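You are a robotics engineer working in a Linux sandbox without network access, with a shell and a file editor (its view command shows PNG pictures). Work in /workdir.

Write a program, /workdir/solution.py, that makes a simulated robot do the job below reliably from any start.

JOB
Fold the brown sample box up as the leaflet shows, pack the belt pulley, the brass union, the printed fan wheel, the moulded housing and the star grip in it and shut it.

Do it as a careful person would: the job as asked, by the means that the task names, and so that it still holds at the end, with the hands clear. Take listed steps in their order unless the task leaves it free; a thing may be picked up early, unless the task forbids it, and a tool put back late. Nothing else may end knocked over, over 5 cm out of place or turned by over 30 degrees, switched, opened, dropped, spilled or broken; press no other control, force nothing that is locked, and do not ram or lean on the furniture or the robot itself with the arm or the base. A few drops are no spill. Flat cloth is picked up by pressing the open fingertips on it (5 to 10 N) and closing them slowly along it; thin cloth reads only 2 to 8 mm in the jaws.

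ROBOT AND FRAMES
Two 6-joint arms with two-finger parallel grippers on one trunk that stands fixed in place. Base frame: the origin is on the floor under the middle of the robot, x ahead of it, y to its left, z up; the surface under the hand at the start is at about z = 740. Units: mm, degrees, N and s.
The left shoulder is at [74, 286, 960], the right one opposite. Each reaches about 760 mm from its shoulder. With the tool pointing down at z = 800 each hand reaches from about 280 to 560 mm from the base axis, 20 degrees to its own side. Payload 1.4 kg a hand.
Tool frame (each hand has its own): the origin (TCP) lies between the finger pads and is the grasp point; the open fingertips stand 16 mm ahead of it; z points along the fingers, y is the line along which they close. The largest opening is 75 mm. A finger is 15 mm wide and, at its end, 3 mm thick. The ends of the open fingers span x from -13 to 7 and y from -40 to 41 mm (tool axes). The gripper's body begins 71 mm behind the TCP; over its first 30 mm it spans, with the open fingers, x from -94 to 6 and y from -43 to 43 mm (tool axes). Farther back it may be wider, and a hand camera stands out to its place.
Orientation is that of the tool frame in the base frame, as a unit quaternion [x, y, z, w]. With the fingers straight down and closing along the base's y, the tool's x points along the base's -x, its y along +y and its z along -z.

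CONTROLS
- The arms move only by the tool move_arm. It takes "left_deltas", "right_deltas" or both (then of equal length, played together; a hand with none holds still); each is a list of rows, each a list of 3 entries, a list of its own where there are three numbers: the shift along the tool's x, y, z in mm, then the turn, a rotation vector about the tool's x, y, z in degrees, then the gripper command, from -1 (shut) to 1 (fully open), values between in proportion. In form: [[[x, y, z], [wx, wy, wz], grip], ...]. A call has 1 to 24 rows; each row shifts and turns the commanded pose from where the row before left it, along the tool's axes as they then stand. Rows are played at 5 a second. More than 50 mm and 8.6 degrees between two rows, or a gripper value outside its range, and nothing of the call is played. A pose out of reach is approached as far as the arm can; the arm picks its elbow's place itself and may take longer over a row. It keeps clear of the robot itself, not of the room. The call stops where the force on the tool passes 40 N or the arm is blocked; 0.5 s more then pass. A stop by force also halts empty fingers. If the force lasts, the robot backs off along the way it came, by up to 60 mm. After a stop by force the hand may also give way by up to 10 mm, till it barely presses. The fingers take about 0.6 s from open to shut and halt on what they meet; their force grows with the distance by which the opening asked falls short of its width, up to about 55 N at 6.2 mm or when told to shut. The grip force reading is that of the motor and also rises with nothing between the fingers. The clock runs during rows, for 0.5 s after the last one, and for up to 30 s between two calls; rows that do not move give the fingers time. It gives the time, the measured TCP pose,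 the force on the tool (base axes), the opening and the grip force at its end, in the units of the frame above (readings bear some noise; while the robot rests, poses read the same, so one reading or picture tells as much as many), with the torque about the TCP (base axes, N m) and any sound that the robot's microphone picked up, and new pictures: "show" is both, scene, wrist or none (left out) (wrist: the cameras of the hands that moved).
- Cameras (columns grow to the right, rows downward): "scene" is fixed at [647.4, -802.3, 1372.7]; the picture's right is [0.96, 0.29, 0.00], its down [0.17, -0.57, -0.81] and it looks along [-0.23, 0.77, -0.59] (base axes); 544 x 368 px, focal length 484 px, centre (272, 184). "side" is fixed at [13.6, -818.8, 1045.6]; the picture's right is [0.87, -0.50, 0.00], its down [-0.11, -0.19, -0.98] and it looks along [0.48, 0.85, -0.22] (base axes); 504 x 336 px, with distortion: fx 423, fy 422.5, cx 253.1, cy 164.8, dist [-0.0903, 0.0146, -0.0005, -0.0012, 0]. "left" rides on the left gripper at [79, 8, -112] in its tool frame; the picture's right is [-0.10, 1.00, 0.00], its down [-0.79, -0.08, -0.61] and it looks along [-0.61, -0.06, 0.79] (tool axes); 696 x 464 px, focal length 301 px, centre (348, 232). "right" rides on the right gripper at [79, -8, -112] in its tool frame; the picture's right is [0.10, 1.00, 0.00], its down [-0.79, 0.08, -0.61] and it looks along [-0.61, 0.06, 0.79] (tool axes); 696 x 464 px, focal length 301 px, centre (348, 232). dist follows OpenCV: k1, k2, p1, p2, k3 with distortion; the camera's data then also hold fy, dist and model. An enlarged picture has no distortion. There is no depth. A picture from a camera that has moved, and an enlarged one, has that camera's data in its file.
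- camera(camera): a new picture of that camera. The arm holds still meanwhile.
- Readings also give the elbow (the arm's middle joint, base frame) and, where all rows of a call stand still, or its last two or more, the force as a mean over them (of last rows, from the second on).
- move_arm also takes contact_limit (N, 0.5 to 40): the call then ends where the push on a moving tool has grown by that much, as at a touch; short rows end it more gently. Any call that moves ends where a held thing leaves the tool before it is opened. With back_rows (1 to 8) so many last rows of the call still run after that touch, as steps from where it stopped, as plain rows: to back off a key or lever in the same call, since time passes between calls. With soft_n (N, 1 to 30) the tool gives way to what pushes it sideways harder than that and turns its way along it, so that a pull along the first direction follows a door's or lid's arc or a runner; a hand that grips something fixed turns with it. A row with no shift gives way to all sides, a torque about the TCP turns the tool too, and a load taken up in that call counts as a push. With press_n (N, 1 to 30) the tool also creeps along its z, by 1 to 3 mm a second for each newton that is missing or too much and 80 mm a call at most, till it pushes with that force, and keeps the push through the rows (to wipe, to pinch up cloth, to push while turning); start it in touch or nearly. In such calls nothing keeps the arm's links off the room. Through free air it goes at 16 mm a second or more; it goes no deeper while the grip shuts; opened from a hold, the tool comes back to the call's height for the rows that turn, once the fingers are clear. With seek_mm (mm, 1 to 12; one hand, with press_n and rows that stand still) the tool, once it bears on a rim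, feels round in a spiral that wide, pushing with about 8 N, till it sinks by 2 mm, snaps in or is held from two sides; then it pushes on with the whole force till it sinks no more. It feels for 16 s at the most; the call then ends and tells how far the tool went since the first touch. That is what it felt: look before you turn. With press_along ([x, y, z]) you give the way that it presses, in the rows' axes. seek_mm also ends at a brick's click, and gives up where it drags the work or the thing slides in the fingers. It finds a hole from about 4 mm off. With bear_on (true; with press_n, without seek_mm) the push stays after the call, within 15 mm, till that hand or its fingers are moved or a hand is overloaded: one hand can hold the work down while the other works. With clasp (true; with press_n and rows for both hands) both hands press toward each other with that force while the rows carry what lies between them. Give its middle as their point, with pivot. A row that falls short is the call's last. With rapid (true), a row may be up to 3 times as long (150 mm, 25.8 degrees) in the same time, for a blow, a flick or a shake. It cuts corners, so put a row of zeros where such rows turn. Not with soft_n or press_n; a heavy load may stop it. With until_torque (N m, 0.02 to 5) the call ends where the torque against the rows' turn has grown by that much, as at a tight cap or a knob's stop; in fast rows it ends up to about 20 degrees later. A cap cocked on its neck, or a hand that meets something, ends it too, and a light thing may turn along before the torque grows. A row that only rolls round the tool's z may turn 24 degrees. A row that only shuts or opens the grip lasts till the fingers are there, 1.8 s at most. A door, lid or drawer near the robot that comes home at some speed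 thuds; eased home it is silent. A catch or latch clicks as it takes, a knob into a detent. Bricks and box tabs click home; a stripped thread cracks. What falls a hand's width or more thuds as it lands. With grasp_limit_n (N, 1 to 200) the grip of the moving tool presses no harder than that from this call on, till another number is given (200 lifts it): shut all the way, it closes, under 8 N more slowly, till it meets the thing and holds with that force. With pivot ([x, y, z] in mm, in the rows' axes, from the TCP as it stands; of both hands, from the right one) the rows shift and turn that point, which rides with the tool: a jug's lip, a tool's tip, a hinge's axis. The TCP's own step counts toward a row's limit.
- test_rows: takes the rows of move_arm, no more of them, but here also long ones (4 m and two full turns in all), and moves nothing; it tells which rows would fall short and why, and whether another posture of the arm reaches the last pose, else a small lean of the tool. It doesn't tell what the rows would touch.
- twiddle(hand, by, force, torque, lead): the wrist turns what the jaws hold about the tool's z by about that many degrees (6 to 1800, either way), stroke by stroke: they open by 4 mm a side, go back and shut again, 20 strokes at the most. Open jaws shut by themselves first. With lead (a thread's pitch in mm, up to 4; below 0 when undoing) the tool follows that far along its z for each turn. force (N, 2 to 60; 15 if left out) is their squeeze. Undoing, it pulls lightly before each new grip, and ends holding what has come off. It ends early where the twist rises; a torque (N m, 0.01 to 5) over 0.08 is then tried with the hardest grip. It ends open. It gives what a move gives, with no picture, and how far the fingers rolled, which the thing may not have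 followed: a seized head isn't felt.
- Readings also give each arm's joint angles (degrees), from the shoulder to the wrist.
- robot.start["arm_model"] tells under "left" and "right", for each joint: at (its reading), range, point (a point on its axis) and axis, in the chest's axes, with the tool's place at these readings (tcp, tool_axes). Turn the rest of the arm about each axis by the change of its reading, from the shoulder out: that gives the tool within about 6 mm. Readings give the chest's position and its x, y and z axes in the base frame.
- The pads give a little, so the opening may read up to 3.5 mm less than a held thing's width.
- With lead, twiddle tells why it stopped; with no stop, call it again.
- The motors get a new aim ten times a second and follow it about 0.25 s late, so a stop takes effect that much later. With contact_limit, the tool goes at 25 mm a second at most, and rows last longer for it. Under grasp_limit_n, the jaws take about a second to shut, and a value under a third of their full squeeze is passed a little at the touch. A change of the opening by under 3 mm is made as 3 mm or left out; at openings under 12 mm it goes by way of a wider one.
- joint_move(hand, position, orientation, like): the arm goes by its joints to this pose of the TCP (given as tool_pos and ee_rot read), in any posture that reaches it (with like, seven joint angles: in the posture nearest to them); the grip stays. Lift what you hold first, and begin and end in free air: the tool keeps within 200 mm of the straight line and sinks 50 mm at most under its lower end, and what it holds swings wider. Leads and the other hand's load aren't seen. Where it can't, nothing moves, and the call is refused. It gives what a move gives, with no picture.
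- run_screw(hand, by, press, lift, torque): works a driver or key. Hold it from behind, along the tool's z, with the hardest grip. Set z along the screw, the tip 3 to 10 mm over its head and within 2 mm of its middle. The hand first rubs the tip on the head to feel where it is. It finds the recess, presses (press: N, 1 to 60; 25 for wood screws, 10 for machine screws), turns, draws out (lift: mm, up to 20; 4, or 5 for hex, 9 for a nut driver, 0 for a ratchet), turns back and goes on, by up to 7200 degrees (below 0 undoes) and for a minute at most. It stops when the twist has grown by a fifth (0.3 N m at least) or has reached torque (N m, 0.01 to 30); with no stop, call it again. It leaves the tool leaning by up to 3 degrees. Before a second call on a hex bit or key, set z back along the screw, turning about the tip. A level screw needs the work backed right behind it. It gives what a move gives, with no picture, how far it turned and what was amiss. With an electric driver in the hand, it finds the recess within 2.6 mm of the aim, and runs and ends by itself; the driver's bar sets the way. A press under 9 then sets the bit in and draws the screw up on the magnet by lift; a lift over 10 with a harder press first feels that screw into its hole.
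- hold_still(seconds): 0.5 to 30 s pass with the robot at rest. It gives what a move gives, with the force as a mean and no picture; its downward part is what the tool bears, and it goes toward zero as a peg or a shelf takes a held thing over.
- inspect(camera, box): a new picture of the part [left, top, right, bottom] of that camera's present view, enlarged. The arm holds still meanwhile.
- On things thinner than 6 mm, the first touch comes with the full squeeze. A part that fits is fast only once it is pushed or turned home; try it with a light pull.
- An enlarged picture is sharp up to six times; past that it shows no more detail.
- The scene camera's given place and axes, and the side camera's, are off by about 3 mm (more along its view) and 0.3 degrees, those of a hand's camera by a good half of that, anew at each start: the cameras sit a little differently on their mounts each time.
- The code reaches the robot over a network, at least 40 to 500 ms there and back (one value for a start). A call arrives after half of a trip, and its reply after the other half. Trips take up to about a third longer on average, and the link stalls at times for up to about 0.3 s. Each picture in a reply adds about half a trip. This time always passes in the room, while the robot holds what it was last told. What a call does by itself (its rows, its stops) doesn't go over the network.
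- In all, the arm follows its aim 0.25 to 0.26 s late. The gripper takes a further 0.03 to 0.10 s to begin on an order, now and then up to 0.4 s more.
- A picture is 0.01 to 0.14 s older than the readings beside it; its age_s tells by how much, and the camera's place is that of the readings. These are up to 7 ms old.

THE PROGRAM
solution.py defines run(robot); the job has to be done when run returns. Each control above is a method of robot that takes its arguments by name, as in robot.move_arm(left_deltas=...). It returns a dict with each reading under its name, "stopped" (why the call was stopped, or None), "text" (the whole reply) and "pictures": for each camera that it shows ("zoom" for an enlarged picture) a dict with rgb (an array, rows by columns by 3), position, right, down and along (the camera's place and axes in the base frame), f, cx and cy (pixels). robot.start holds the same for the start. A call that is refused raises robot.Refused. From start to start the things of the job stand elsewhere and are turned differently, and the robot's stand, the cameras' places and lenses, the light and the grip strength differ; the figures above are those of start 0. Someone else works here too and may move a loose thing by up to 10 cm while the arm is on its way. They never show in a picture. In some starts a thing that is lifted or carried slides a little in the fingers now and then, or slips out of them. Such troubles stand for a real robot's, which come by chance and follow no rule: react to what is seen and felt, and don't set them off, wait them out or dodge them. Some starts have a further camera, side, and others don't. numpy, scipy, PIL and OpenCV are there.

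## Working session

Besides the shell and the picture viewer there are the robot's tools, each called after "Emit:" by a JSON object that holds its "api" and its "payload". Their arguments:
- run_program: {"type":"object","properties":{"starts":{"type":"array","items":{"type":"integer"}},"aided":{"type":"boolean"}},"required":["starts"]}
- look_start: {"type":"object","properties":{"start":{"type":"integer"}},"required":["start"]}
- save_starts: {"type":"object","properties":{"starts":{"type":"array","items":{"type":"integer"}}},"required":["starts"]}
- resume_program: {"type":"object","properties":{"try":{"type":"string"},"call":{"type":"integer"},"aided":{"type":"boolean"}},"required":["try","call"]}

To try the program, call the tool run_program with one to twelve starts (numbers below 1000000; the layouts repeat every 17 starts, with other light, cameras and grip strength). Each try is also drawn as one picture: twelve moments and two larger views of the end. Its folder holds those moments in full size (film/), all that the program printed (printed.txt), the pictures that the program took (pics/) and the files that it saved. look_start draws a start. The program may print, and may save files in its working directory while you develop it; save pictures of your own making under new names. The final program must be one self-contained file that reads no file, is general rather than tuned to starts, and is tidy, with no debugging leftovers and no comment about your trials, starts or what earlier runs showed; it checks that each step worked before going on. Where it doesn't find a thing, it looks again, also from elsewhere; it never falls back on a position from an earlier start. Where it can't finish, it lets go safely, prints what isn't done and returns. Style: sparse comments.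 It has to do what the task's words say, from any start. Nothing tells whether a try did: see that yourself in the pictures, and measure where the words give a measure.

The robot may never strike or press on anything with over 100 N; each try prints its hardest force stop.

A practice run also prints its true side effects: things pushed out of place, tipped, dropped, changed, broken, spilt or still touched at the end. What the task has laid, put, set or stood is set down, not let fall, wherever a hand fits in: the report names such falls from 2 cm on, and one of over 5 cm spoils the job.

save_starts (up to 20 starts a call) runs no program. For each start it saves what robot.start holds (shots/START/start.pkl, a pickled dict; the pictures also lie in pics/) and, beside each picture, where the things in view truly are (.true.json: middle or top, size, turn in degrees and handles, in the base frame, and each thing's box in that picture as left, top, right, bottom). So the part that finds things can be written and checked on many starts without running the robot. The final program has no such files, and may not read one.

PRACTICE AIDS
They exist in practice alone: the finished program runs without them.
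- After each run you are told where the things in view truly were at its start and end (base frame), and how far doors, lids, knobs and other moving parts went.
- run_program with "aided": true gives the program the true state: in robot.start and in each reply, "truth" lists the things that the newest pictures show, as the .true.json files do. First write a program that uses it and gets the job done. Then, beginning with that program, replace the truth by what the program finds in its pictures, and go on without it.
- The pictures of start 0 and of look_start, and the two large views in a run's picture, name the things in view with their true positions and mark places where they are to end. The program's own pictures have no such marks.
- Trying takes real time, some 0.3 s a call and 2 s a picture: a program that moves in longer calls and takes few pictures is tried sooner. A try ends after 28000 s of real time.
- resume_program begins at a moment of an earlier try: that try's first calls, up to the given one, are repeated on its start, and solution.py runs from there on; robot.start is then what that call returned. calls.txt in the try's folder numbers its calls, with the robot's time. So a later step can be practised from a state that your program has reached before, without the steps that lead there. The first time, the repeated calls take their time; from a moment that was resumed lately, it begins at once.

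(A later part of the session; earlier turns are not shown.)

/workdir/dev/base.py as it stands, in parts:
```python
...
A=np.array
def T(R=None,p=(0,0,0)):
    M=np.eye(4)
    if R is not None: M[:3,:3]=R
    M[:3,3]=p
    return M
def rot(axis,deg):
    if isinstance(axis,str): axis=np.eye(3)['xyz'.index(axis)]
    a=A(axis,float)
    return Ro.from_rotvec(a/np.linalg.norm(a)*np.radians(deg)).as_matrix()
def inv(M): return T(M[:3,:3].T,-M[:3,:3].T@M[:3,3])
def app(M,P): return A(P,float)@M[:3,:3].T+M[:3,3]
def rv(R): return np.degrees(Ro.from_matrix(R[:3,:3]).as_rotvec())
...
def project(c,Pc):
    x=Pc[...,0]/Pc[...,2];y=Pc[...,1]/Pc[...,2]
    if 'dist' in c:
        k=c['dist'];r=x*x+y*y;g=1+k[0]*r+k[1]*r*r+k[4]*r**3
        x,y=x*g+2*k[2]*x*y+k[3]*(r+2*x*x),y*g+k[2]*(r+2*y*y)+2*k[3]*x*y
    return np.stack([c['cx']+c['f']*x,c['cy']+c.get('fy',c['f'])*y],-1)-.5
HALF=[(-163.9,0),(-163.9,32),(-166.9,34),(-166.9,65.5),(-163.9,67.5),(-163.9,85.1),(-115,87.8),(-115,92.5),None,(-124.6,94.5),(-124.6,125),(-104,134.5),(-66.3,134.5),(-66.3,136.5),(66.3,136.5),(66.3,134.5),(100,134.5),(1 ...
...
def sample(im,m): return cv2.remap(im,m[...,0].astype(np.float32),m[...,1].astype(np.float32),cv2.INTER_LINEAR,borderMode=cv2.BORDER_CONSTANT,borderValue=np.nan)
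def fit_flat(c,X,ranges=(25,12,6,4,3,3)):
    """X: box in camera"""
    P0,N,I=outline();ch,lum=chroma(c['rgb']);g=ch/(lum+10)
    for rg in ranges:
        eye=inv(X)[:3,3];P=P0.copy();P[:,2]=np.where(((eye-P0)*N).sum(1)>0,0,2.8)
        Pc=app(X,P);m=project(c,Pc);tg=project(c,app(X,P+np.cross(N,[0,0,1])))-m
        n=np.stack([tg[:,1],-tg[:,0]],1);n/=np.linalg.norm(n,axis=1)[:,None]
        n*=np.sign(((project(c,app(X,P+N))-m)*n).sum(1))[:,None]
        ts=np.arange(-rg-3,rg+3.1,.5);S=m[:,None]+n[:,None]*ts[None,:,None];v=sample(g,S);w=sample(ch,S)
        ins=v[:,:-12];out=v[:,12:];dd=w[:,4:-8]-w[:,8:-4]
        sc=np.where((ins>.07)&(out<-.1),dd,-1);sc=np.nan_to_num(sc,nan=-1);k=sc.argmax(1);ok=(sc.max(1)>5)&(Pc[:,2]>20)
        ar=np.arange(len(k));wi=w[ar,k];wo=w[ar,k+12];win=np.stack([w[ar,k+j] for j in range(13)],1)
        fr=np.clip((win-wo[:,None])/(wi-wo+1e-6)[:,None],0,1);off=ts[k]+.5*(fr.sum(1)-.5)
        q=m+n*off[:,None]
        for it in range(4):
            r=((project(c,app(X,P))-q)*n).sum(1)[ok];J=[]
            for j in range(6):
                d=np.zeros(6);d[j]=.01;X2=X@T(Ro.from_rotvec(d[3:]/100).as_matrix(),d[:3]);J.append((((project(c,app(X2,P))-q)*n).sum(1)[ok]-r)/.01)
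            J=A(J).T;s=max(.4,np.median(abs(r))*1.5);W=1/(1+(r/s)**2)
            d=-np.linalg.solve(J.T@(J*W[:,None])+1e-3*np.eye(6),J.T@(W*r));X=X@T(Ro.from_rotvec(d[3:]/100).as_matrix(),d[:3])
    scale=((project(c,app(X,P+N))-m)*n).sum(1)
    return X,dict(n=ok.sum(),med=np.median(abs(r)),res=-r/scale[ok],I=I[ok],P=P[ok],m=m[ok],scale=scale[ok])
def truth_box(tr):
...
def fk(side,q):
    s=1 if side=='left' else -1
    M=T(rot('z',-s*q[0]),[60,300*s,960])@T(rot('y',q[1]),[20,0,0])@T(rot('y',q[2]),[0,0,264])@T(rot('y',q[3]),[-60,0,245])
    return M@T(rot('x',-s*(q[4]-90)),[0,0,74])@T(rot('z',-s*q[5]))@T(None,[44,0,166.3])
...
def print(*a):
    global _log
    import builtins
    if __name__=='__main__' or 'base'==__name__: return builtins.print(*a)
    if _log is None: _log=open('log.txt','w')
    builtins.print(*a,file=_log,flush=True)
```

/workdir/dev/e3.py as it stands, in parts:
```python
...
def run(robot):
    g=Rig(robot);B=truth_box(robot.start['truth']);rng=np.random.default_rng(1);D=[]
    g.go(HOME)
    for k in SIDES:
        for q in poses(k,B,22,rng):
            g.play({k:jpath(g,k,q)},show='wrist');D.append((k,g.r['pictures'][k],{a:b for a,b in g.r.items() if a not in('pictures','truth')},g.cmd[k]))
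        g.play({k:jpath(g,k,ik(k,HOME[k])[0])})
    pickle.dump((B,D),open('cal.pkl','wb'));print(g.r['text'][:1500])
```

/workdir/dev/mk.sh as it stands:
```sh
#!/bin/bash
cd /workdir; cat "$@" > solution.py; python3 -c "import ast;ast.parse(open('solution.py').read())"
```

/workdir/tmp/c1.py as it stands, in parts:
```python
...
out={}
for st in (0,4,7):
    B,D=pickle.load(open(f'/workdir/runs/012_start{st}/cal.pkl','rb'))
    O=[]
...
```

View /workdir/tmp/a.png

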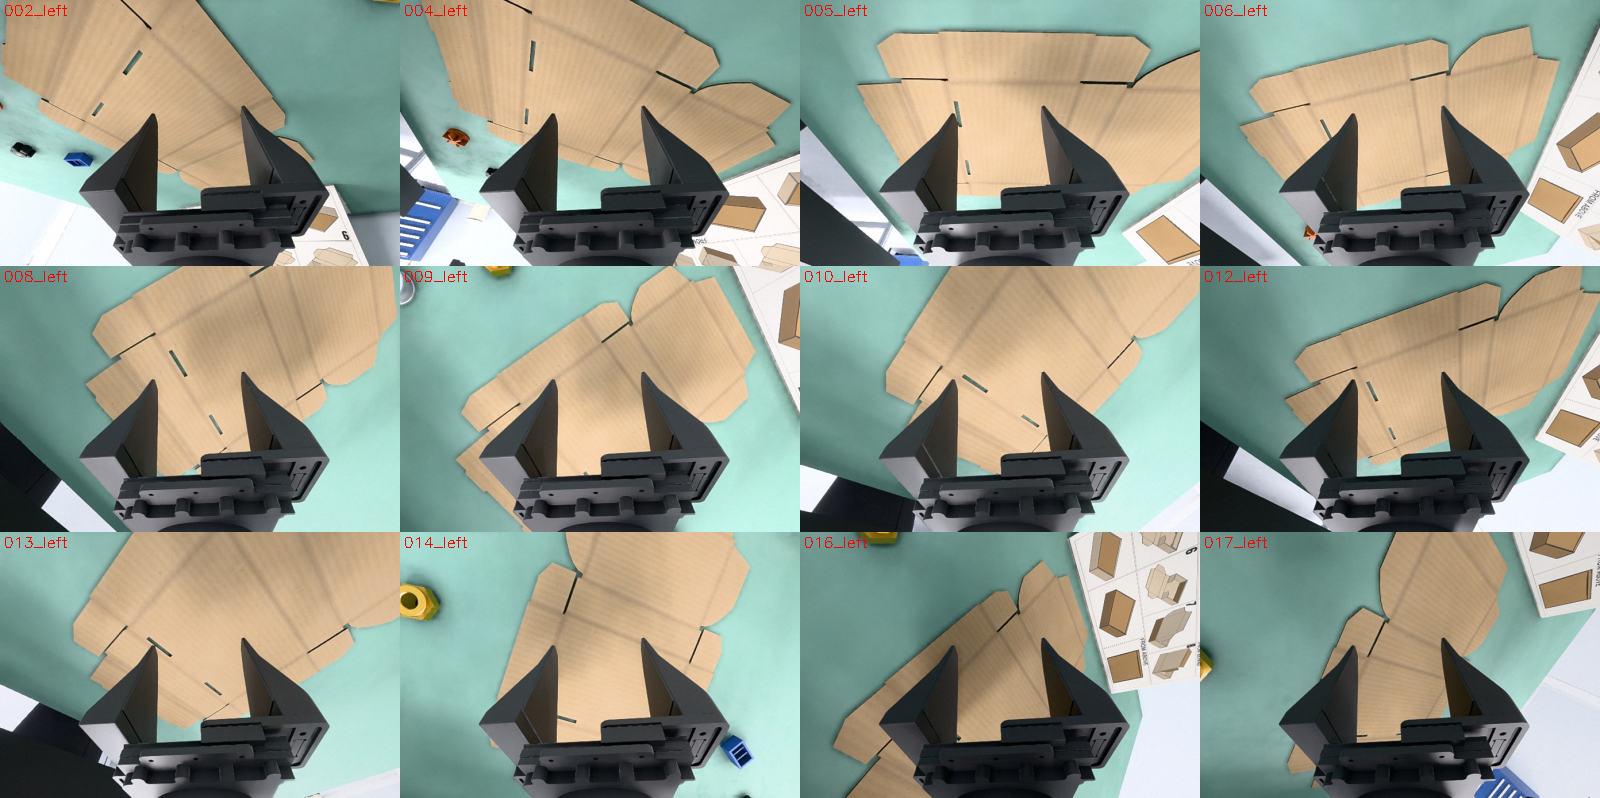

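```bash
cd /workdir; cat > tmp/c2.py <<'E'
import sys,pickle;sys.path.insert(0,'/workdir/dev')
from base import *
from scipy.optimize import least_squares
np.set_printoptions(precision=2)
def ex(d): return T(Ro.from_rotvec(np.radians(d[3:])).as_matrix(),d[:3])
def lg(M): return np.r_[M[:3,3],rv(M)]
out=pickle.load(open('/workdir/tmp/cal1.pkl','rb'))
def links(side,q):
    s=1 if side=='left' else -1
    M1=T(rot('z',-s*q[0]),[60,300*s,960])@T(rot('y',q[1]),[20,0,0]);M2=M1@T(rot('y',q[2]),[0,0,264]);M3=M2@T(rot('y',q[3]),[-60,0,245])
    M4=M3@T(rot('x',-s*(q[4]-90)),[0,0,74]);M5=M4@T(rot('z',-s*q[5]))
    return [(app(M1,[0,0,132]),1.4),(app(M2,[-50,0,125]),1.0),(app(M3,[0,0,50]),.45),(app(M4,[0,0,20]),.4),(app(M5,[3,0,70]),.75)]
def grav(k,q):
    U=lambda q:sum(p[2]*m for p,m in links(k,q))*9.81/1000
    return A([-(U(q+d*.01)-U(q))/np.radians(.01) for d in np.eye(6)])
for st,(B,O,x0) in out.items():
    pq=None
    for i,o in enumerate(O):
        o['g']=grav(o['k'],o['q']);o['dir']=np.sign(o['qc']-O[i-1]['qc']) if i%22 else np.zeros(6)
if __name__=='__main__':
  for use in (['flex'],['flex','gain'],['flex','base'],['flex','lash'],['flex','dir'],['flex','sin']):
    print(use)
    for st,(B,O,x0) in out.items():
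      for k in ('left','right'):
        G=[o for o in O if o['k']==k and o['d']['n']>70 and o['d']['med']<.35]
        def pred(x,o):
            q=o['q']+x[:6];Bs=np.eye(4)
            for j,u in enumerate(use):
                y=x[15+6*j:21+6*j]
                if u=='flex': q=q+y*o['g']*.1
                if u=='gain': q=q+y*(o['q']-[0,30,100,40,90,0])*.01
                if u=='lash': q=q+y*np.tanh(o['g']/.05)
                if u=='dir': q=q+y*o['dir']
                if u=='sin': q=q+y*np.cos(np.radians(o['q']-[0,30,100,40,90,0]))
                if u=='base': c=T(None,[60,300*(1 if k=='left' else -1),960]);Bs=c@ex(y)@inv(c)
            return inv(Bs@fk(k,q)@o['H']@ex(x[6:12]))@B@ex(A([x[12],x[13],0,0,0,x[14]]))
        def res(x): return np.concatenate([lg(pred(x,o)@inv(o['X']))*[1,1,1,3,3,3] for o in G]+[x*np.r_[[.1]*6,[.5]*3,[3]*3,3,3,3,[.1]*6*len(use)]])
        x=least_squares(res,np.zeros(15+6*len(use)),loss='soft_l1',max_nfev=12).x
        R=A([lg(pred(x,o)@inv(o['X'])) for o in G]);print(st,k[0],R.std(0),'dq',x[:6],'cam',x[6:9],x[15:])
E
time python3 tmp/c2.py
```

```text
['flex']
0 l [3.15 1.71 1.75 0.29 0.63 0.3 ] dq [-0.33  0.28  0.23  1.22  1.05 -3.04] cam [ 0.79 -0.54  4.22] [-0.    0.17 -1.21  3.08  4.24  0.05]
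0 r [1.36 1.3  0.8  0.18 0.18 0.18] dq [ 0.32 -1.11  0.62 -3.1  -0.01  0.07] cam [ 0.46  0.43 -3.98] [ 0.    0.02  3.31  1.61 -3.6   0.37]
4 l [1.95 1.83 1.31 0.23 0.33 0.2 ] dq [-0.58 -1.14  1.3  -2.62 -2.56 -4.98] cam [ 1.54  0.68 -4.24] [-0.    0.17  1.69  0.91  7.36 -0.09]
4 r [1.42 1.34 0.78 0.26 0.29 0.26] dq [ 0.73  0.1  -1.12 -0.71  1.77  0.92] cam [ 0.44 -0.91  1.48] [ 0.   -0.12  2.84  4.04  3.98  0.63]
7 l [1.98 1.32 0.87 0.22 0.24 0.25] dq [ 0.13 -1.86  0.82 -5.25 -2.39  1.14] cam [-0.51  0.16  3.08] [ 0.    0.49  2.88  4.43 15.75  0.28]
7 r [2.17 1.85 0.68 0.32 0.37 0.29] dq [ 1.14  1.23 -2.86  0.65  3.01 -1.93] cam [-0.09 -1.25 -0.95] [-0.   -0.87  4.64  2.86 -1.19  0.2 ]
['flex', 'gain']
0 l [3.04 1.61 1.81 0.31 0.63 0.26] dq [ 0.2  -2.84 -1.56  1.83  1.03 -3.03] cam [ 0.66 -0.33  4.33] [ 0.    3.72  1.15 -0.68 -0.6  -0.53 -1.07 -1.49  2.89  1.23 -0.35  0.07]
0 r [1.2  0.91 0.85 0.19 0.18 0.18] dq [ 0.   -0.67  2.91 -3.32  0.07  0.25] cam [ 0.73  0.31 -3.67] [ 0.   -0.7  -0.6   4.94  2.15  0.69  1.36 -0.68 -2.2  -1.05  0.61 -0.13]
4 l [1.55 1.52 1.27 0.21 0.36 0.23] dq [-0.71  1.53  3.44 -2.95 -2.48 -4.73] cam [ 1.42  1.16 -5.33] [-0.   -2.5  -2.5  -1.08 -0.5   0.17  0.72  0.28 -3.45 -2.39 -1.   -0.17]
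4 r [1.44 1.29 0.81 0.25 0.29 0.23] dq [ 0.98  0.97 -1.12 -0.83  1.76  0.88] cam [ 0.61 -0.38  0.54] [ 0.   -0.86  2.8   3.62  1.54 -0.06 -0.78  0.17 -0.56 -0.27 -0.24 -0.11]
7 l [1.46 1.44 1.14 0.23 0.25 0.33] dq [ 0.11  1.86  5.45 -6.94 -2.27  1.36] cam [-0.39  1.63  0.64] [-0.   -4.77 -0.82  3.77  2.99  1.05  1.43  1.76 -5.96 -3.32 -1.28 -0.28]
7 r [2.05 1.69 0.71 0.3  0.37 0.31] dq [ 1.49 -1.36 -2.1   0.6   3.04 -1.79] cam [-0.26 -0.61 -1.56] [-0.    2.29  2.7   2.09  3.68  0.08 -0.91 -3.69  0.47 -0.14  0.52 -0.19]
['flex', 'base']
0 l [3.05 1.58 1.69 0.24 0.59 0.28] dq [-0.3   0.71  0.8   0.71  0.52 -2.89] cam [ 0.71 -0.15  3.79] [-0.    0.19  0.19  1.31  7.54  0.11  2.19 -5.98 -0.82 -0.25 -1.27  0.29]
0 r [1.05 0.74 0.6  0.15 0.16 0.17] dq [ 0.09  0.72  0.38 -2.15 -0.59  0.39] cam [ 0.62 -0.14 -2.87] [ 0.    0.16 -0.02  4.29  1.6   0.12 -7.14 -2.32 -1.36 -0.07 -1.34  0.09]
4 l [1.36 1.03 0.7  0.17 0.25 0.23] dq [-0.23  2.9  -0.58 -2.78 -3.49 -4.51] cam [ 1.67 -0.34 -3.57] [ 0.   -0.6   1.2   3.59 12.23  0.83 -7.29  5.96  7.21  0.22 -1.53  0.23]
4 r [1.4  1.39 0.64 0.25 0.29 0.28] dq [ 0.02 -0.53 -0.66 -0.13  1.55  0.92] cam [ 0.39 -0.89  1.34] [-0.    0.42  1.31  5.7   5.05  0.75 -3.46  4.25 -3.32 -0.06 -0.32  0.02]
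7 l [1.25 1.   0.56 0.17 0.21 0.25] dq [-0.29 -0.5  -0.68 -4.07 -2.87  1.26] cam [-0.13 -1.61  5.1 ] [  0.     0.36   0.21   6.64   8.27   0.12 -21.13   6.53   2.     0.69  -0.21   0.29]
7 r [2.22 1.59 0.48 0.29 0.37 0.23] dq [ 0.41 -0.08 -0.01  0.28  2.2  -1.91] cam [-0.3  -0.4  -1.45] [-0.    0.04  1.28  5.61  6.66 -0.06  2.86  4.5  -1.61 -0.47 -0.83  0.41]
['flex', 'lash']
0 l [3.17 1.71 1.76 0.28 0.62 0.29] dq [-0.34  0.13  0.19  1.22  1.05 -3.06] cam [ 0.78 -0.56  4.26] [ 0.    0.19 -1.55  1.11  5.27  0.01 -0.    0.13  0.19  0.1  -0.05  0.01]
0 r [1.37 1.32 0.76 0.18 0.18 0.17] dq [ 0.32 -0.59  0.35 -3.07 -0.04  0.07] cam [ 0.45  0.38 -3.89] [-0.    0.07  3.14  2.81 -6.36  0.01  0.   -0.59  0.35 -0.05  0.1   0.24]
4 l [2.   1.88 1.17 0.24 0.31 0.19] dq [-0.58 -0.56  0.87 -2.72 -2.55 -5.05] cam [ 1.51  0.7  -4.29] [ 0.    0.15  0.82 -3.99  9.1  -0.02 -0.   -0.56  0.87  0.28 -0.05 -0.15]
4 r [1.43 1.33 0.8  0.24 0.27 0.26] dq [ 0.73  0.   -0.41 -0.68  1.78  0.93] cam [ 0.47 -1.06  1.75] [-0.   -0.06  2.16  1.12 -2.13 -0.   -0.    0.   -0.41  0.17  0.2   0.41]
7 l [1.97 1.34 0.75 0.28 0.21 0.24] dq [ 0.14 -1.01  0.6  -5.27 -2.39  1.13] cam [-0.53  0.13  3.18] [-0.    0.58  2.17 -1.99  9.81 -0.01 -0.   -1.01  0.6   0.3   0.24  0.17]
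7 r [2.16 1.84 0.7  0.28 0.37 0.29] dq [ 1.16  0.61 -1.3   0.62  3.03 -1.85] cam [-0.06 -1.2  -0.92] [-0.   -0.89  4.11  0.44 -8.36 -0.01  0.    0.61 -1.3   0.12  0.25  0.31]
['flex', 'dir']
0 l [3.1  1.58 1.62 0.31 0.62 0.29] dq [-0.35  0.53 -0.26  1.17  1.02 -3.14] cam [ 0.6  -0.26  3.35] [-0.    0.13 -0.53  3.79  2.76  0.1  -0.13 -0.06 -0.08 -0.12 -0.06 -0.01]
0 r [1.16 1.1  0.82 0.16 0.15 0.17] dq [ 0.35 -0.7   0.57 -3.13  0.01  0.08] cam [ 0.55  0.53 -4.4 ] [-0.   -0.24  3.21  1.09 -4.59  0.25 -0.05 -0.05 -0.2  -0.18 -0.04 -0.15]
4 l [1.93 1.71 1.31 0.22 0.29 0.18] dq [-0.55 -1.22  1.07 -2.67 -2.55 -4.97] cam [ 1.48  0.94 -4.66] [-0.    0.26  2.27 -0.14  5.63  0.03 -0.07 -0.08 -0.07 -0.12 -0.07 -0.15]
4 r [1.52 1.12 0.71 0.25 0.28 0.17] dq [ 0.71  0.23 -0.9  -0.79  1.76  0.88] cam [ 0.5  -0.56  1.04] [ 0.   -0.19  2.5   0.59  1.81  0.19 -0.13 -0.07 -0.11 -0.18 -0.05 -0.1 ]
7 l [1.96 1.28 0.83 0.21 0.25 0.24] dq [ 0.13 -1.96  1.3  -5.35 -2.39  1.13] cam [-0.74  0.41  2.24] [-0.    0.74  1.8   4.63 14.37  0.37 -0.07 -0.12 -0.15 -0.06 -0.03 -0.01]
7 r [2.06 1.64 0.68 0.3  0.35 0.27] dq [ 1.11  1.16 -2.74  0.65  3.02 -1.94] cam [ 0.08 -1.49 -1.15] [-0.   -0.75  4.3   2.2  -1.32  0.32 -0.15 -0.07 -0.09 -0.12 -0.03 -0.06]
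['flex', 'sin']
0 l [3.36 1.65 1.75 0.32 0.64 0.25] dq [-1.05  1.03 -2.72  2.34  1.03 -3.15] cam [0.72 0.11 3.56] [-0.    0.62 -0.47 -0.63  1.53 -0.48  1.07 -0.69  1.91 -0.74  0.03  0.23]
0 r [1.45 1.12 0.64 0.23 0.16 0.2 ] dq [ 1.82 -2.7   3.49 -5.48 -0.95  0.15] cam [ 0.42 -0.23 -2.84] [-0.    0.34  1.14  3.47 -0.35  0.57 -1.69  0.92 -1.6   2.51  1.03  0.04]
4 l [1.86 1.65 1.17 0.24 0.31 0.24] dq [ 0.19 -6.58  4.52 -4.63 -3.62 -5.09] cam [ 1.49 -0.   -3.37] [-0.    1.21 -0.78  5.32  7.53  0.54 -0.93  4.14 -1.83  2.01  1.14  0.36]
4 r [1.38 1.33 0.75 0.26 0.28 0.24] dq [ 0.28  0.6  -0.86 -1.48  1.18  0.8 ] cam [ 0.47 -0.58  0.8 ] [ 0.   -0.33  2.88  3.47  4.43  0.33  0.53 -0.15 -0.35  0.75  0.62  0.22]
7 l [2.58 1.65 1.13 0.21 0.24 0.38] dq [ 1.05 -0.64  2.04 -4.98 -3.05  0.98] cam [-0.26  0.51  3.05] [ 0.    0.1   3.12  0.68  3.38  0.05 -0.81 -1.77  0.41 -0.99  0.78  0.54]
7 r [2.02 1.68 0.82 0.27 0.35 0.29] dq [-0.1  -2.05 -1.67 -0.75  0.85 -1.88] cam [-0.19 -0.21 -2.  ] [ 0.   -0.7   4.21  3.2  10.35  0.25  1.57  3.35 -0.97  1.19  2.21  0.24]
real	0m44.082s
user	0m44.042s
sys	0m0.074s
```

```bash
cd /workdir; sed -i "s/g.play({k:jpath(g,k,q)},show='wrist')/P=jpath(g,k,q);g.play({k:P+P[-1:]*3},show='wrist')/; s/poses(k,B,22,rng)/poses(k,B,30,rng)/; s/;print(g.r\['text'\]\[:1500\])//" dev/e3.py; dev/mk.sh dev/base.py dev/rig.py dev/quick.py dev/e3.py; rm runs/012*/cal.pkl
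```

```text
(no output)
```

Emit:
{"api": "run_program", "payload": {"starts": [0,7,12], "aided": true}}

```text
start 0: the program ran to its end; ended at 133 s after 63 calls; force stops 0; side effects: none; picture: runs/013_start0/film.png
truly, at the start (base frame, mm): brown sample box middle [437.0, -69.0, 741.0], turned -60.0 degrees; belt pulley middle [407.0, 176.0, 748.0], turned -90.0 degrees; brown sample box inside top [439.0, -69.0, 743.0], turned -60.0 degrees; brass union middle [494.0, 211.0, 749.0], turned 12.0 degrees; printed fan wheel middle [370.0, -285.0, 749.0], turned -102.0 degrees; moulded housing middle [478.0, -262.0, 748.0], turned 70.0 degrees; star grip middle [419.0, -346.0, 749.0], turned -110.0 degrees; brown sample box left front ear middle [299.0, -17.0, 741.0], turned to -0.0 degrees (shut 90.0, open 0.0); brown sample box inner wall middle [313.0, -140.0, 741.0], turned to 0.0 degrees (shut 90.0, open 0.0); brown sample box right front ear middle [412.0, -215.0, 741.0], turned to -0.0 degrees (shut 90.0, open 0.0); brown sample box wall top middle [335.0, -128.0, 741.0], turned to -0.0 degrees (shut 90.0, open 0.0); brown sample box left side middle [380.0, 30.0, 741.0], turned to 0.0 degrees (shut 90.0, open 0.0); brown sample box front wall middle [357.0, -115.0, 741.0], turned to -0.0 degrees (shut 90.0, open 0.0); brown sample box right side middle [494.0, -169.0, 741.0], turned to 0.0 degrees (shut 90.0, open 0.0); brown sample box left back ear middle [460.0, 75.0, 741.0], turned to 0.0 degrees (shut 90.0, open 0.0); brown sample box back wall middle [517.0, -24.0, 741.0], turned to -0.0 degrees (shut 90.0, open 0.0)
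truly, at the end (base frame, mm): brown sample box middle [437.0, -69.0, 741.0], turned -60.0 degrees; belt pulley middle [407.0, 176.0, 748.0], turned -90.0 degrees; brown sample box inside top [439.0, -69.0, 743.0], turned -60.0 degrees; brass union middle [494.0, 211.0, 749.0], turned 12.0 degrees; printed fan wheel middle [370.0, -285.0, 749.0], turned -102.0 degrees; moulded housing middle [478.0, -262.0, 748.0], turned 70.0 degrees; star grip middle [419.0, -346.0, 749.0], turned -110.0 degrees; brown sample box right front ear middle [412.0, -215.0, 741.0], turned to -0.0 degrees (shut 90.0, open 0.0); brown sample box inner wall middle [313.0, -140.0, 741.0], turned to 0.0 degrees (shut 90.0, open 0.0); brown sample box wall top middle [335.0, -128.0, 741.0], turned to -0.0 degrees (shut 90.0, open 0.0); brown sample box front wall middle [357.0, -115.0, 741.0], turned to -0.0 degrees (shut 90.0, open 0.0); brown sample box right side middle [494.0, -169.0, 741.0], turned to 0.0 degrees (shut 90.0, open 0.0); brown sample box left back ear middle [460.0, 75.0, 741.0], turned to 0.0 degrees (shut 90.0, open 0.0); brown sample box left lid wing middle [543.0, 111.0, 741.0], turned to 0.0 degrees (shut 90.0, open 0.0); brown sample box left side middle [380.0, 30.0, 741.0], turned to 0.0 degrees (shut 90.0, open 0.0); brown sample box right back ear middle [573.0, -123.0, 741.0], turned to 0.0 degrees (shut 90.0, open 0.0)
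truly, parts that move: brown sample box left front ear turns from 90 (shut) to 0 (open) degrees: -0 at the start, -0 to -0 on the way, -0 at the end; brown sample box inner wall turns from 90 (shut) to 0 (open) degrees: 0 at the start, 0 to 0 on the way, 0 at the end; brown sample box right front ear turns from 90 (shut) to 0 (open) degrees: -0 at the start, -0 to -0 on the way, -0 at the end; brown sample box wall top turns from 90 (shut) to 0 (open) degrees: -0 at the start, -0 to -0 on the way, -0 at the end; brown sample box left side turns from 90 (shut) to 0 (open) degrees: 0 at the start, 0 to 0 on the way, 0 at the end; brown sample box front wall turns from 90 (shut) to 0 (open) degrees: -0 at the start, -0 to -0 on the way, -0 at the end; brown sample box right side turns from 90 (shut) to 0 (open) degrees: 0 at the start, 0 to 0 on the way, 0 at the end; brown sample box left back ear turns from 90 (shut) to 0 (open) degrees: 0 at the start, 0 to 0 on the way, 0 at the end

start 7: the program ran to its end; ended at 136 s after 63 calls; force stops 0; side effects: none; picture: runs/013_start7/film.png
truly, at the start (base frame, mm): brown sample box middle [347.0, -33.0, 741.0], turned -110.0 degrees; belt pulley middle [299.0, 173.0, 748.0], turned -94.0 degrees; brown sample box inside top [348.0, -34.0, 743.0], turned -110.0 degrees; brass union middle [406.0, 222.0, 749.0], turned 9.0 degrees; printed fan wheel middle [250.0, -296.0, 749.0], turned -75.0 degrees; moulded housing middle [396.0, -290.0, 748.0], turned 62.0 degrees; star grip middle [314.0, -336.0, 749.0], turned -97.0 degrees; brown sample box left front ear middle [296.0, 106.0, 741.0], turned to -0.0 degrees (shut 90.0, open 0.0); brown sample box left side middle [385.0, 74.0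, 741.0], turned to 0.0 degrees (shut 90.0, open 0.0); brown sample box front wall middle [260.0, -2.0, 741.0], turned to -0.0 degrees (shut 90.0, open 0.0); brown sample box right side middle [308.0, -141.0, 741.0], turned to 0.0 degrees (shut 90.0, open 0.0); brown sample box right back ear middle [394.0, -172.0, 741.0], turned to 0.0 degrees (shut 90.0, open 0.0); brown sample box wall top middle [236.0, 6.0, 741.0], turned to -0.0 degrees (shut 90.0, open 0.0); brown sample box inner wall middle [212.0, 15.0, 741.0], turned to 0.0 degrees (shut 90.0, open 0.0); brown sample box right front ear middle [219.0, -109.0, 741.0], turned to -0.0 degrees (shut 90.0, open 0.0); brown sample box left back ear middle [471.0, 43.0, 741.0], turned to 0.0 degrees (shut 90.0, open 0.0)
truly, at the end (base frame, mm): brown sample box middle [347.0, -33.0, 741.0], turned -110.0 degrees; belt pulley middle [299.0, 173.0, 748.0], turned -94.0 degrees; brown sample box inside top [348.0, -34.0, 743.0], turned -110.0 degrees; brass union middle [406.0, 222.0, 749.0], turned 9.0 degrees; printed fan wheel middle [250.0, -296.0, 749.0], turned -75.0 degrees; moulded housing middle [396.0, -290.0, 748.0], turned 62.0 degrees; star grip middle [314.0, -336.0, 749.0], turned -97.0 degrees; brown sample box right back ear middle [394.0, -172.0, 741.0], turned to 0.0 degrees (shut 90.0, open 0.0); brown sample box right side middle [308.0, -141.0, 741.0], turned to 0.0 degrees (shut 90.0, open 0.0); brown sample box right lid wing middle [482.0, -193.0, 741.0], turned to 0.0 degrees (shut 90.0, open 0.0); brown sample box left front ear middle [296.0, 106.0, 741.0], turned to -0.0 degrees (shut 90.0, open 0.0); brown sample box right front ear middle [219.0, -109.0, 741.0], turned to -0.0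 degrees (shut 90.0, open 0.0); brown sample box left side middle [385.0, 74.0, 741.0], turned to 0.0 degrees (shut 90.0, open 0.0); brown sample box back wall middle [433.0, -65.0, 741.0], turned to -0.0 degrees (shut 90.0, open 0.0); brown sample box lid middle [514.0, -94.0, 741.0], turned to 0.0 degrees (shut 90.0, open 0.0); brown sample box left back ear middle [471.0, 43.0, 741.0], turned to 0.0 degrees (shut 90.0, open 0.0)
truly, parts that move: brown sample box left front ear turns from 90 (shut) to 0 (open) degrees: -0 at the start, -0 to -0 on the way, -0 at the end; brown sample box left side turns from 90 (shut) to 0 (open) degrees: 0 at the start, 0 to 0 on the way, 0 at the end; brown sample box front wall turns from 90 (shut) to 0 (open) degrees: -0 at the start, -0 to -0 on the way, -0 at the end; brown sample box right side turns from 90 (shut) to 0 (open) degrees: 0 at the start, 0 to 0 on the way, 0 at the end; brown sample box right back ear turns from 90 (shut) to 0 (open) degrees: 0 at the start, 0 to 0 on the way, 0 at the end; brown sample box wall top turns from 90 (shut) to 0 (open) degrees: -0 at the start, -0 to -0 on the way, -0 at the end; brown sample box inner wall turns from 90 (shut) to 0 (open) degrees: 0 at the start, 0 to 0 on the way, 0 at the end; brown sample box right front ear turns from 90 (shut) to 0 (open) degrees: -0 at the start, -0 to -0 on the way, -0 at the end

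start 12: the program ran to its end; ended at 156 s after 64 calls; force stops 0; side effects: none; picture: runs/013_start12/film.png
truly, at the start (base frame, mm): brown sample box middle [384.0, 44.0, 741.0], turned -88.0 degrees; belt pulley middle [307.0, 280.0, 748.0], turned -70.0 degrees; brown sample box inside top [385.0, 45.0, 743.0], turned -88.0 degrees; brass union middle [472.0, 298.0, 749.0], turned -17.0 degrees; printed fan wheel middle [322.0, -202.0, 749.0], turned -103.0 degrees; moulded housing middle [427.0, -160.0, 748.0], turned 89.0 degrees; star grip middle [350.0, -282.0, 749.0], turned -93.0 degrees; brown sample box right front ear middle [293.0, -73.0, 741.0], turned to -0.0 degrees (shut 90.0, open 0.0); brown sample box right side middle [387.0, -70.0, 741.0], turned to 0.0 degrees (shut 90.0, open 0.0); brown sample box left front ear middle [286.0, 155.0, 741.0], turned to -0.0 degrees (shut 90.0, open 0.0); brown sample box left side middle [380.0, 159.0, 741.0], turned to 0.0 degrees (shut 90.0, open 0.0); brown sample box front wall middle [292.0, 41.0, 741.0], turned to -0.0 degrees (shut 90.0, open 0.0); brown sample box wall top middle [266.0, 41.0, 741.0], turned to -0.0 degrees (shut 90.0, open 0.0); brown sample box inner wall middle [241.0, 40.0, 741.0], turned to 0.0 degrees (shut 90.0, open 0.0); brown sample box right back ear middle [479.0, -66.0, 741.0], turned to 0.0 degrees (shut 90.0, open 0.0); brown sample box left back ear middle [471.0, 161.0, 741.0], turned to 0.0 degrees (shut 90.0, open 0.0)
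truly, at the end (base frame, mm): brown sample box middle [384.0, 44.0, 741.0], turned -88.0 degrees; belt pulley middle [307.0, 280.0, 748.0], turned -70.0 degrees; brown sample box inside top [385.0, 45.0, 743.0], turned -88.0 degrees; brass union middle [472.0, 298.0, 749.0], turned -17.0 degrees; printed fan wheel middle [322.0, -202.0, 749.0], turned -103.0 degrees; moulded housing middle [427.0, -160.0, 748.0], turned 89.0 degrees; star grip middle [350.0, -282.0, 749.0], turned -93.0 degrees; brown sample box left side middle [380.0, 159.0, 741.0], turned to 0.0 degrees (shut 90.0, open 0.0); brown sample box left front ear middle [286.0, 155.0, 741.0], turned to -0.0 degrees (shut 90.0, open 0.0); brown sample box left back ear middle [471.0, 161.0, 741.0], turned to 0.0 degrees (shut 90.0, open 0.0); brown sample box right front ear middle [293.0, -73.0, 741.0], turned to -0.0 degrees (shut 90.0, open 0.0); brown sample box right side middle [387.0, -70.0, 741.0], turned to 0.0 degrees (shut 90.0, open 0.0); brown sample box left lid wing middle [561.0, 154.0, 741.0], turned to 0.0 degrees (shut 90.0, open 0.0); brown sample box front wall middle [292.0, 41.0, 741.0], turned to -0.0 degrees (shut 90.0, open 0.0); brown sample box wall top middle [266.0, 41.0, 741.0], turned to -0.0 degrees (shut 90.0, open 0.0); brown sample box right back ear middle [479.0, -66.0, 741.0], turned to 0.0 degrees (shut 90.0, open 0.0)
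truly, parts that move: brown sample box right front ear turns from 90 (shut) to 0 (open) degrees: -0 at the start, -0 to -0 on the way, -0 at the end; brown sample box right side turns from 90 (shut) to 0 (open) degrees: 0 at the start, 0 to 0 on the way, 0 at the end; brown sample box left front ear turns from 90 (shut) to 0 (open) degrees: -0 at the start, -0 to -0 on the way, -0 at the end; brown sample box left side turns from 90 (shut) to 0 (open) degrees: 0 at the start, 0 to 0 on the way, 0 at the end; brown sample box front wall turns from 90 (shut) to 0 (open) degrees: -0 at the start, -0 to -0 on the way, -0 at the end; brown sample box wall top turns from 90 (shut) to 0 (open) degrees: -0 at the start, -0 to -0 on the way, -0 at the end; brown sample box inner wall turns from 90 (shut) to 0 (open) degrees: 0 at the start, 0 to 0 on the way, 0 at the end; brown sample box right back ear turns from 90 (shut) to 0 (open) degrees: 0 at the start, 0 to 0 on the way, 0 at the end
```

```bash
cd /workdir; sed -i 's/return X,dict(n=ok.sum(),/return X,dict(q=q[ok],nn=n[ok],N=N[ok],r=r,n=ok.sum(),/' dev/base.py; sed -i 's/for st in (0,4,7)/for st in (0,7,12)/; s/012_start/013_start/; s/,\[(o\[.d.\]\[.n.\].*$/)/; s/^    for o in O: del o.*$//' tmp/c1.py; python3 tmp/c1.py; sed -i 's/i%22/i%30/' tmp/c2.py
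cat > tmp/c3.py <<'E'
from c2 import *
# per-picture free pose + shared segment offsets + focal: is the outline right?
for st,(B,O,x0) in out.items():
    G=[o for o in O if o['d']['n']>70 and o['d']['med']<.35];n=len(HALF)+3
    H=np.zeros((n,n));b=np.zeros(n)
    for o in G:
        d=o['d'];f=lambda X,P,c=o['c']:((project(c,app(X,P))-d['q'])*d['nn']).sum(1)
        r=f(o['X'],d['P']);W=1/(1+(r/.4)**2);Jp=A([(f(o['X']@ex(e*.01),d['P'])-r)/.01 for e in np.eye(6)]).T
        dn=f(o['X'],d['P']+d['N']*.01)-r;Js=np.zeros((len(r),n));Js[np.arange(len(r)),d['I']]=dn/.01
        Js[:,-1]=f(o['X'],d['P'],dict(o['c'],f=o['c']['f']+1))-r;Js[:,-2]=(f(o['X'],d['P']+[0,0,.01]*(d['P'][:,2:]>1))-r)/.01;Js[:,-3]=1
        Jp*=W[:,None]**.5;Js*=W[:,None]**.5;r=r*W**.5;Pj=np.eye(len(r))-Jp@np.linalg.pinv(Jp)
        H+=Js.T@Pj@Js;b+=Js.T@Pj@r
    x=-np.linalg.solve(H+np.eye(n)*.5,b);print(st,{i:round(float(v),2) for i,v in enumerate(x) if abs(v)>1e-6})
E
cd tmp; python3 c3.py
```

```text
0 59 [8.5 7.7 1. ] 
 [-1.4  0.1  0.5  0.8  1.1 -2.8  0.6 -0.1  3.3  0.1 -0.1 -0.1] 
 [ 1.3 -0.1  0.  -2.  -0.   0.4  0.9 -0.9 -2.  -0.2 -0.1 -0.1]
[2.07 1.13 1.32 0.27 0.44 0.28]
7 57 [ 12.82 -14.86  -2.4 ] 
 [ 1.67  0.21 -0.78 -3.68 -2.35  1.06 -0.51 -1.24  4.11 -0.19 -0.06 -0.03] 
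 [-1.71 -0.45  1.17 -0.19  3.06 -2.14 -0.    0.18 -1.86 -0.15 -0.08 -0.06]
[1.57 1.34 1.05 0.24 0.28 0.27]
12 59 [-3.47  3.54  0.49] 
 [-1.17  0.32  0.17  1.56 -0.21  0.51 -0.08 -2.01 -0.67 -0.08  0.04  0.03] 
 [ 0.53 -0.    0.31 -0.11  0.49  0.1   1.93 -1.87 -2.51  0.06  0.06  0.01]
[1.64 0.87 1.1  0.24 0.31 0.24]
0 {0: -0.09, 2: -0.09, 4: -0.11, 5: 1.04, 9: -0.31, 10: 0.14, 11: 0.39, 13: 0.32, 15: 0.41, 16: 0.01, 17: 0.16, 20: 0.44, 21: 0.83, 22: 0.01, 23: -0.84, 24: -0.77, 25: 0.17, 28: -0.29, 29: -0.07, 31: -0.13, 32: -0.82, 33: 0.14}
7 {0: -0.12, 2: -0.08, 4: -0.08, 5: 1.11, 9: -0.34, 10: 0.09, 11: 0.38, 13: 0.3, 15: 0.39, 16: 0.01, 17: 0.21, 20: 0.46, 21: 0.79, 22: 0.06, 23: -0.72, 24: -0.71, 25: 0.18, 28: -0.27, 29: -0.11, 31: -0.1, 32: -0.98, 33: 0.25}
12 {0: -0.03, 2: -0.02, 4: -0.04, 5: 1.03, 9: -0.28, 10: 0.16, 11: 0.37, 13: 0.27, 15: 0.36, 16: -0.03, 17: 0.05, 20: 0.3, 21: 0.67, 22: -0.15, 23: -0.93, 24: -0.81, 25: 0.16, 28: -0.35, 29: -0.06, 31: 0.11, 32: -1.1, 33: 0.07}
```

```bash
cd /workdir/tmp; cat > c4.py <<'E'
from c2 import *
S=5;us=np.arange(-180,295,1/S);vs=np.arange(0,150,1/S);U,V=np.meshgrid(us,vs)
acc=np.zeros(U.shape+(3,));wt=np.zeros(U.shape)
for st,(B,O,x0) in out.items():
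  for o in O:
    if o['d']['n']<120 or o['d']['med']>.3: continue
    c=o['c'];im=c['rgb'].astype(np.float32);im/=np.percentile(im[:230,:,0],80)
    for s in (1,-1):
        P=np.stack([U,V*s,U*0+2.8],-1);Pc=app(o['X'],P);m=project(c,Pc);v=np.stack([sample(im[...,i].copy(),m) for i in range(3)],-1)
        eye=inv(o['X'])[:3,3];d=np.linalg.norm(P-eye,axis=-1);w=(eye[2]/d)**12*(200/d)**4*((m[...,1]<175)|(abs(m[...,0]-348)>260))*np.isfinite(v[...,0])*(Pc[...,2]>20)
        acc+=np.nan_to_num(v)*w[...,None];wt+=w
im=np.clip(acc/(wt[...,None]+1e-12)*220,0,255).astype(np.uint8);np.save('ortho.npy',im);im=im[...,::-1].copy()
for u in range(-180,295,10): cv2.line(im,((u+180)*S,0),((u+180)*S,12),(0,0,0),1);cv2.putText(im,str(u),((u+180)*S-10,24),0,.35,(0,0,0),1)
for v in range(0,150,10): cv2.putText(im,str(v),(0,v*S+4),0,.35,(0,0,0),1)
for p in HALF:
    if p: cv2.circle(im,(int((p[0]+180)*S),int(p[1]*S)),2,(0,0,255),-1)
cv2.imwrite('a.png',np.vstack([im[:,:1200],im[:,-1200:]]))
E
python3 c4.py
```

```text
(no output)
```

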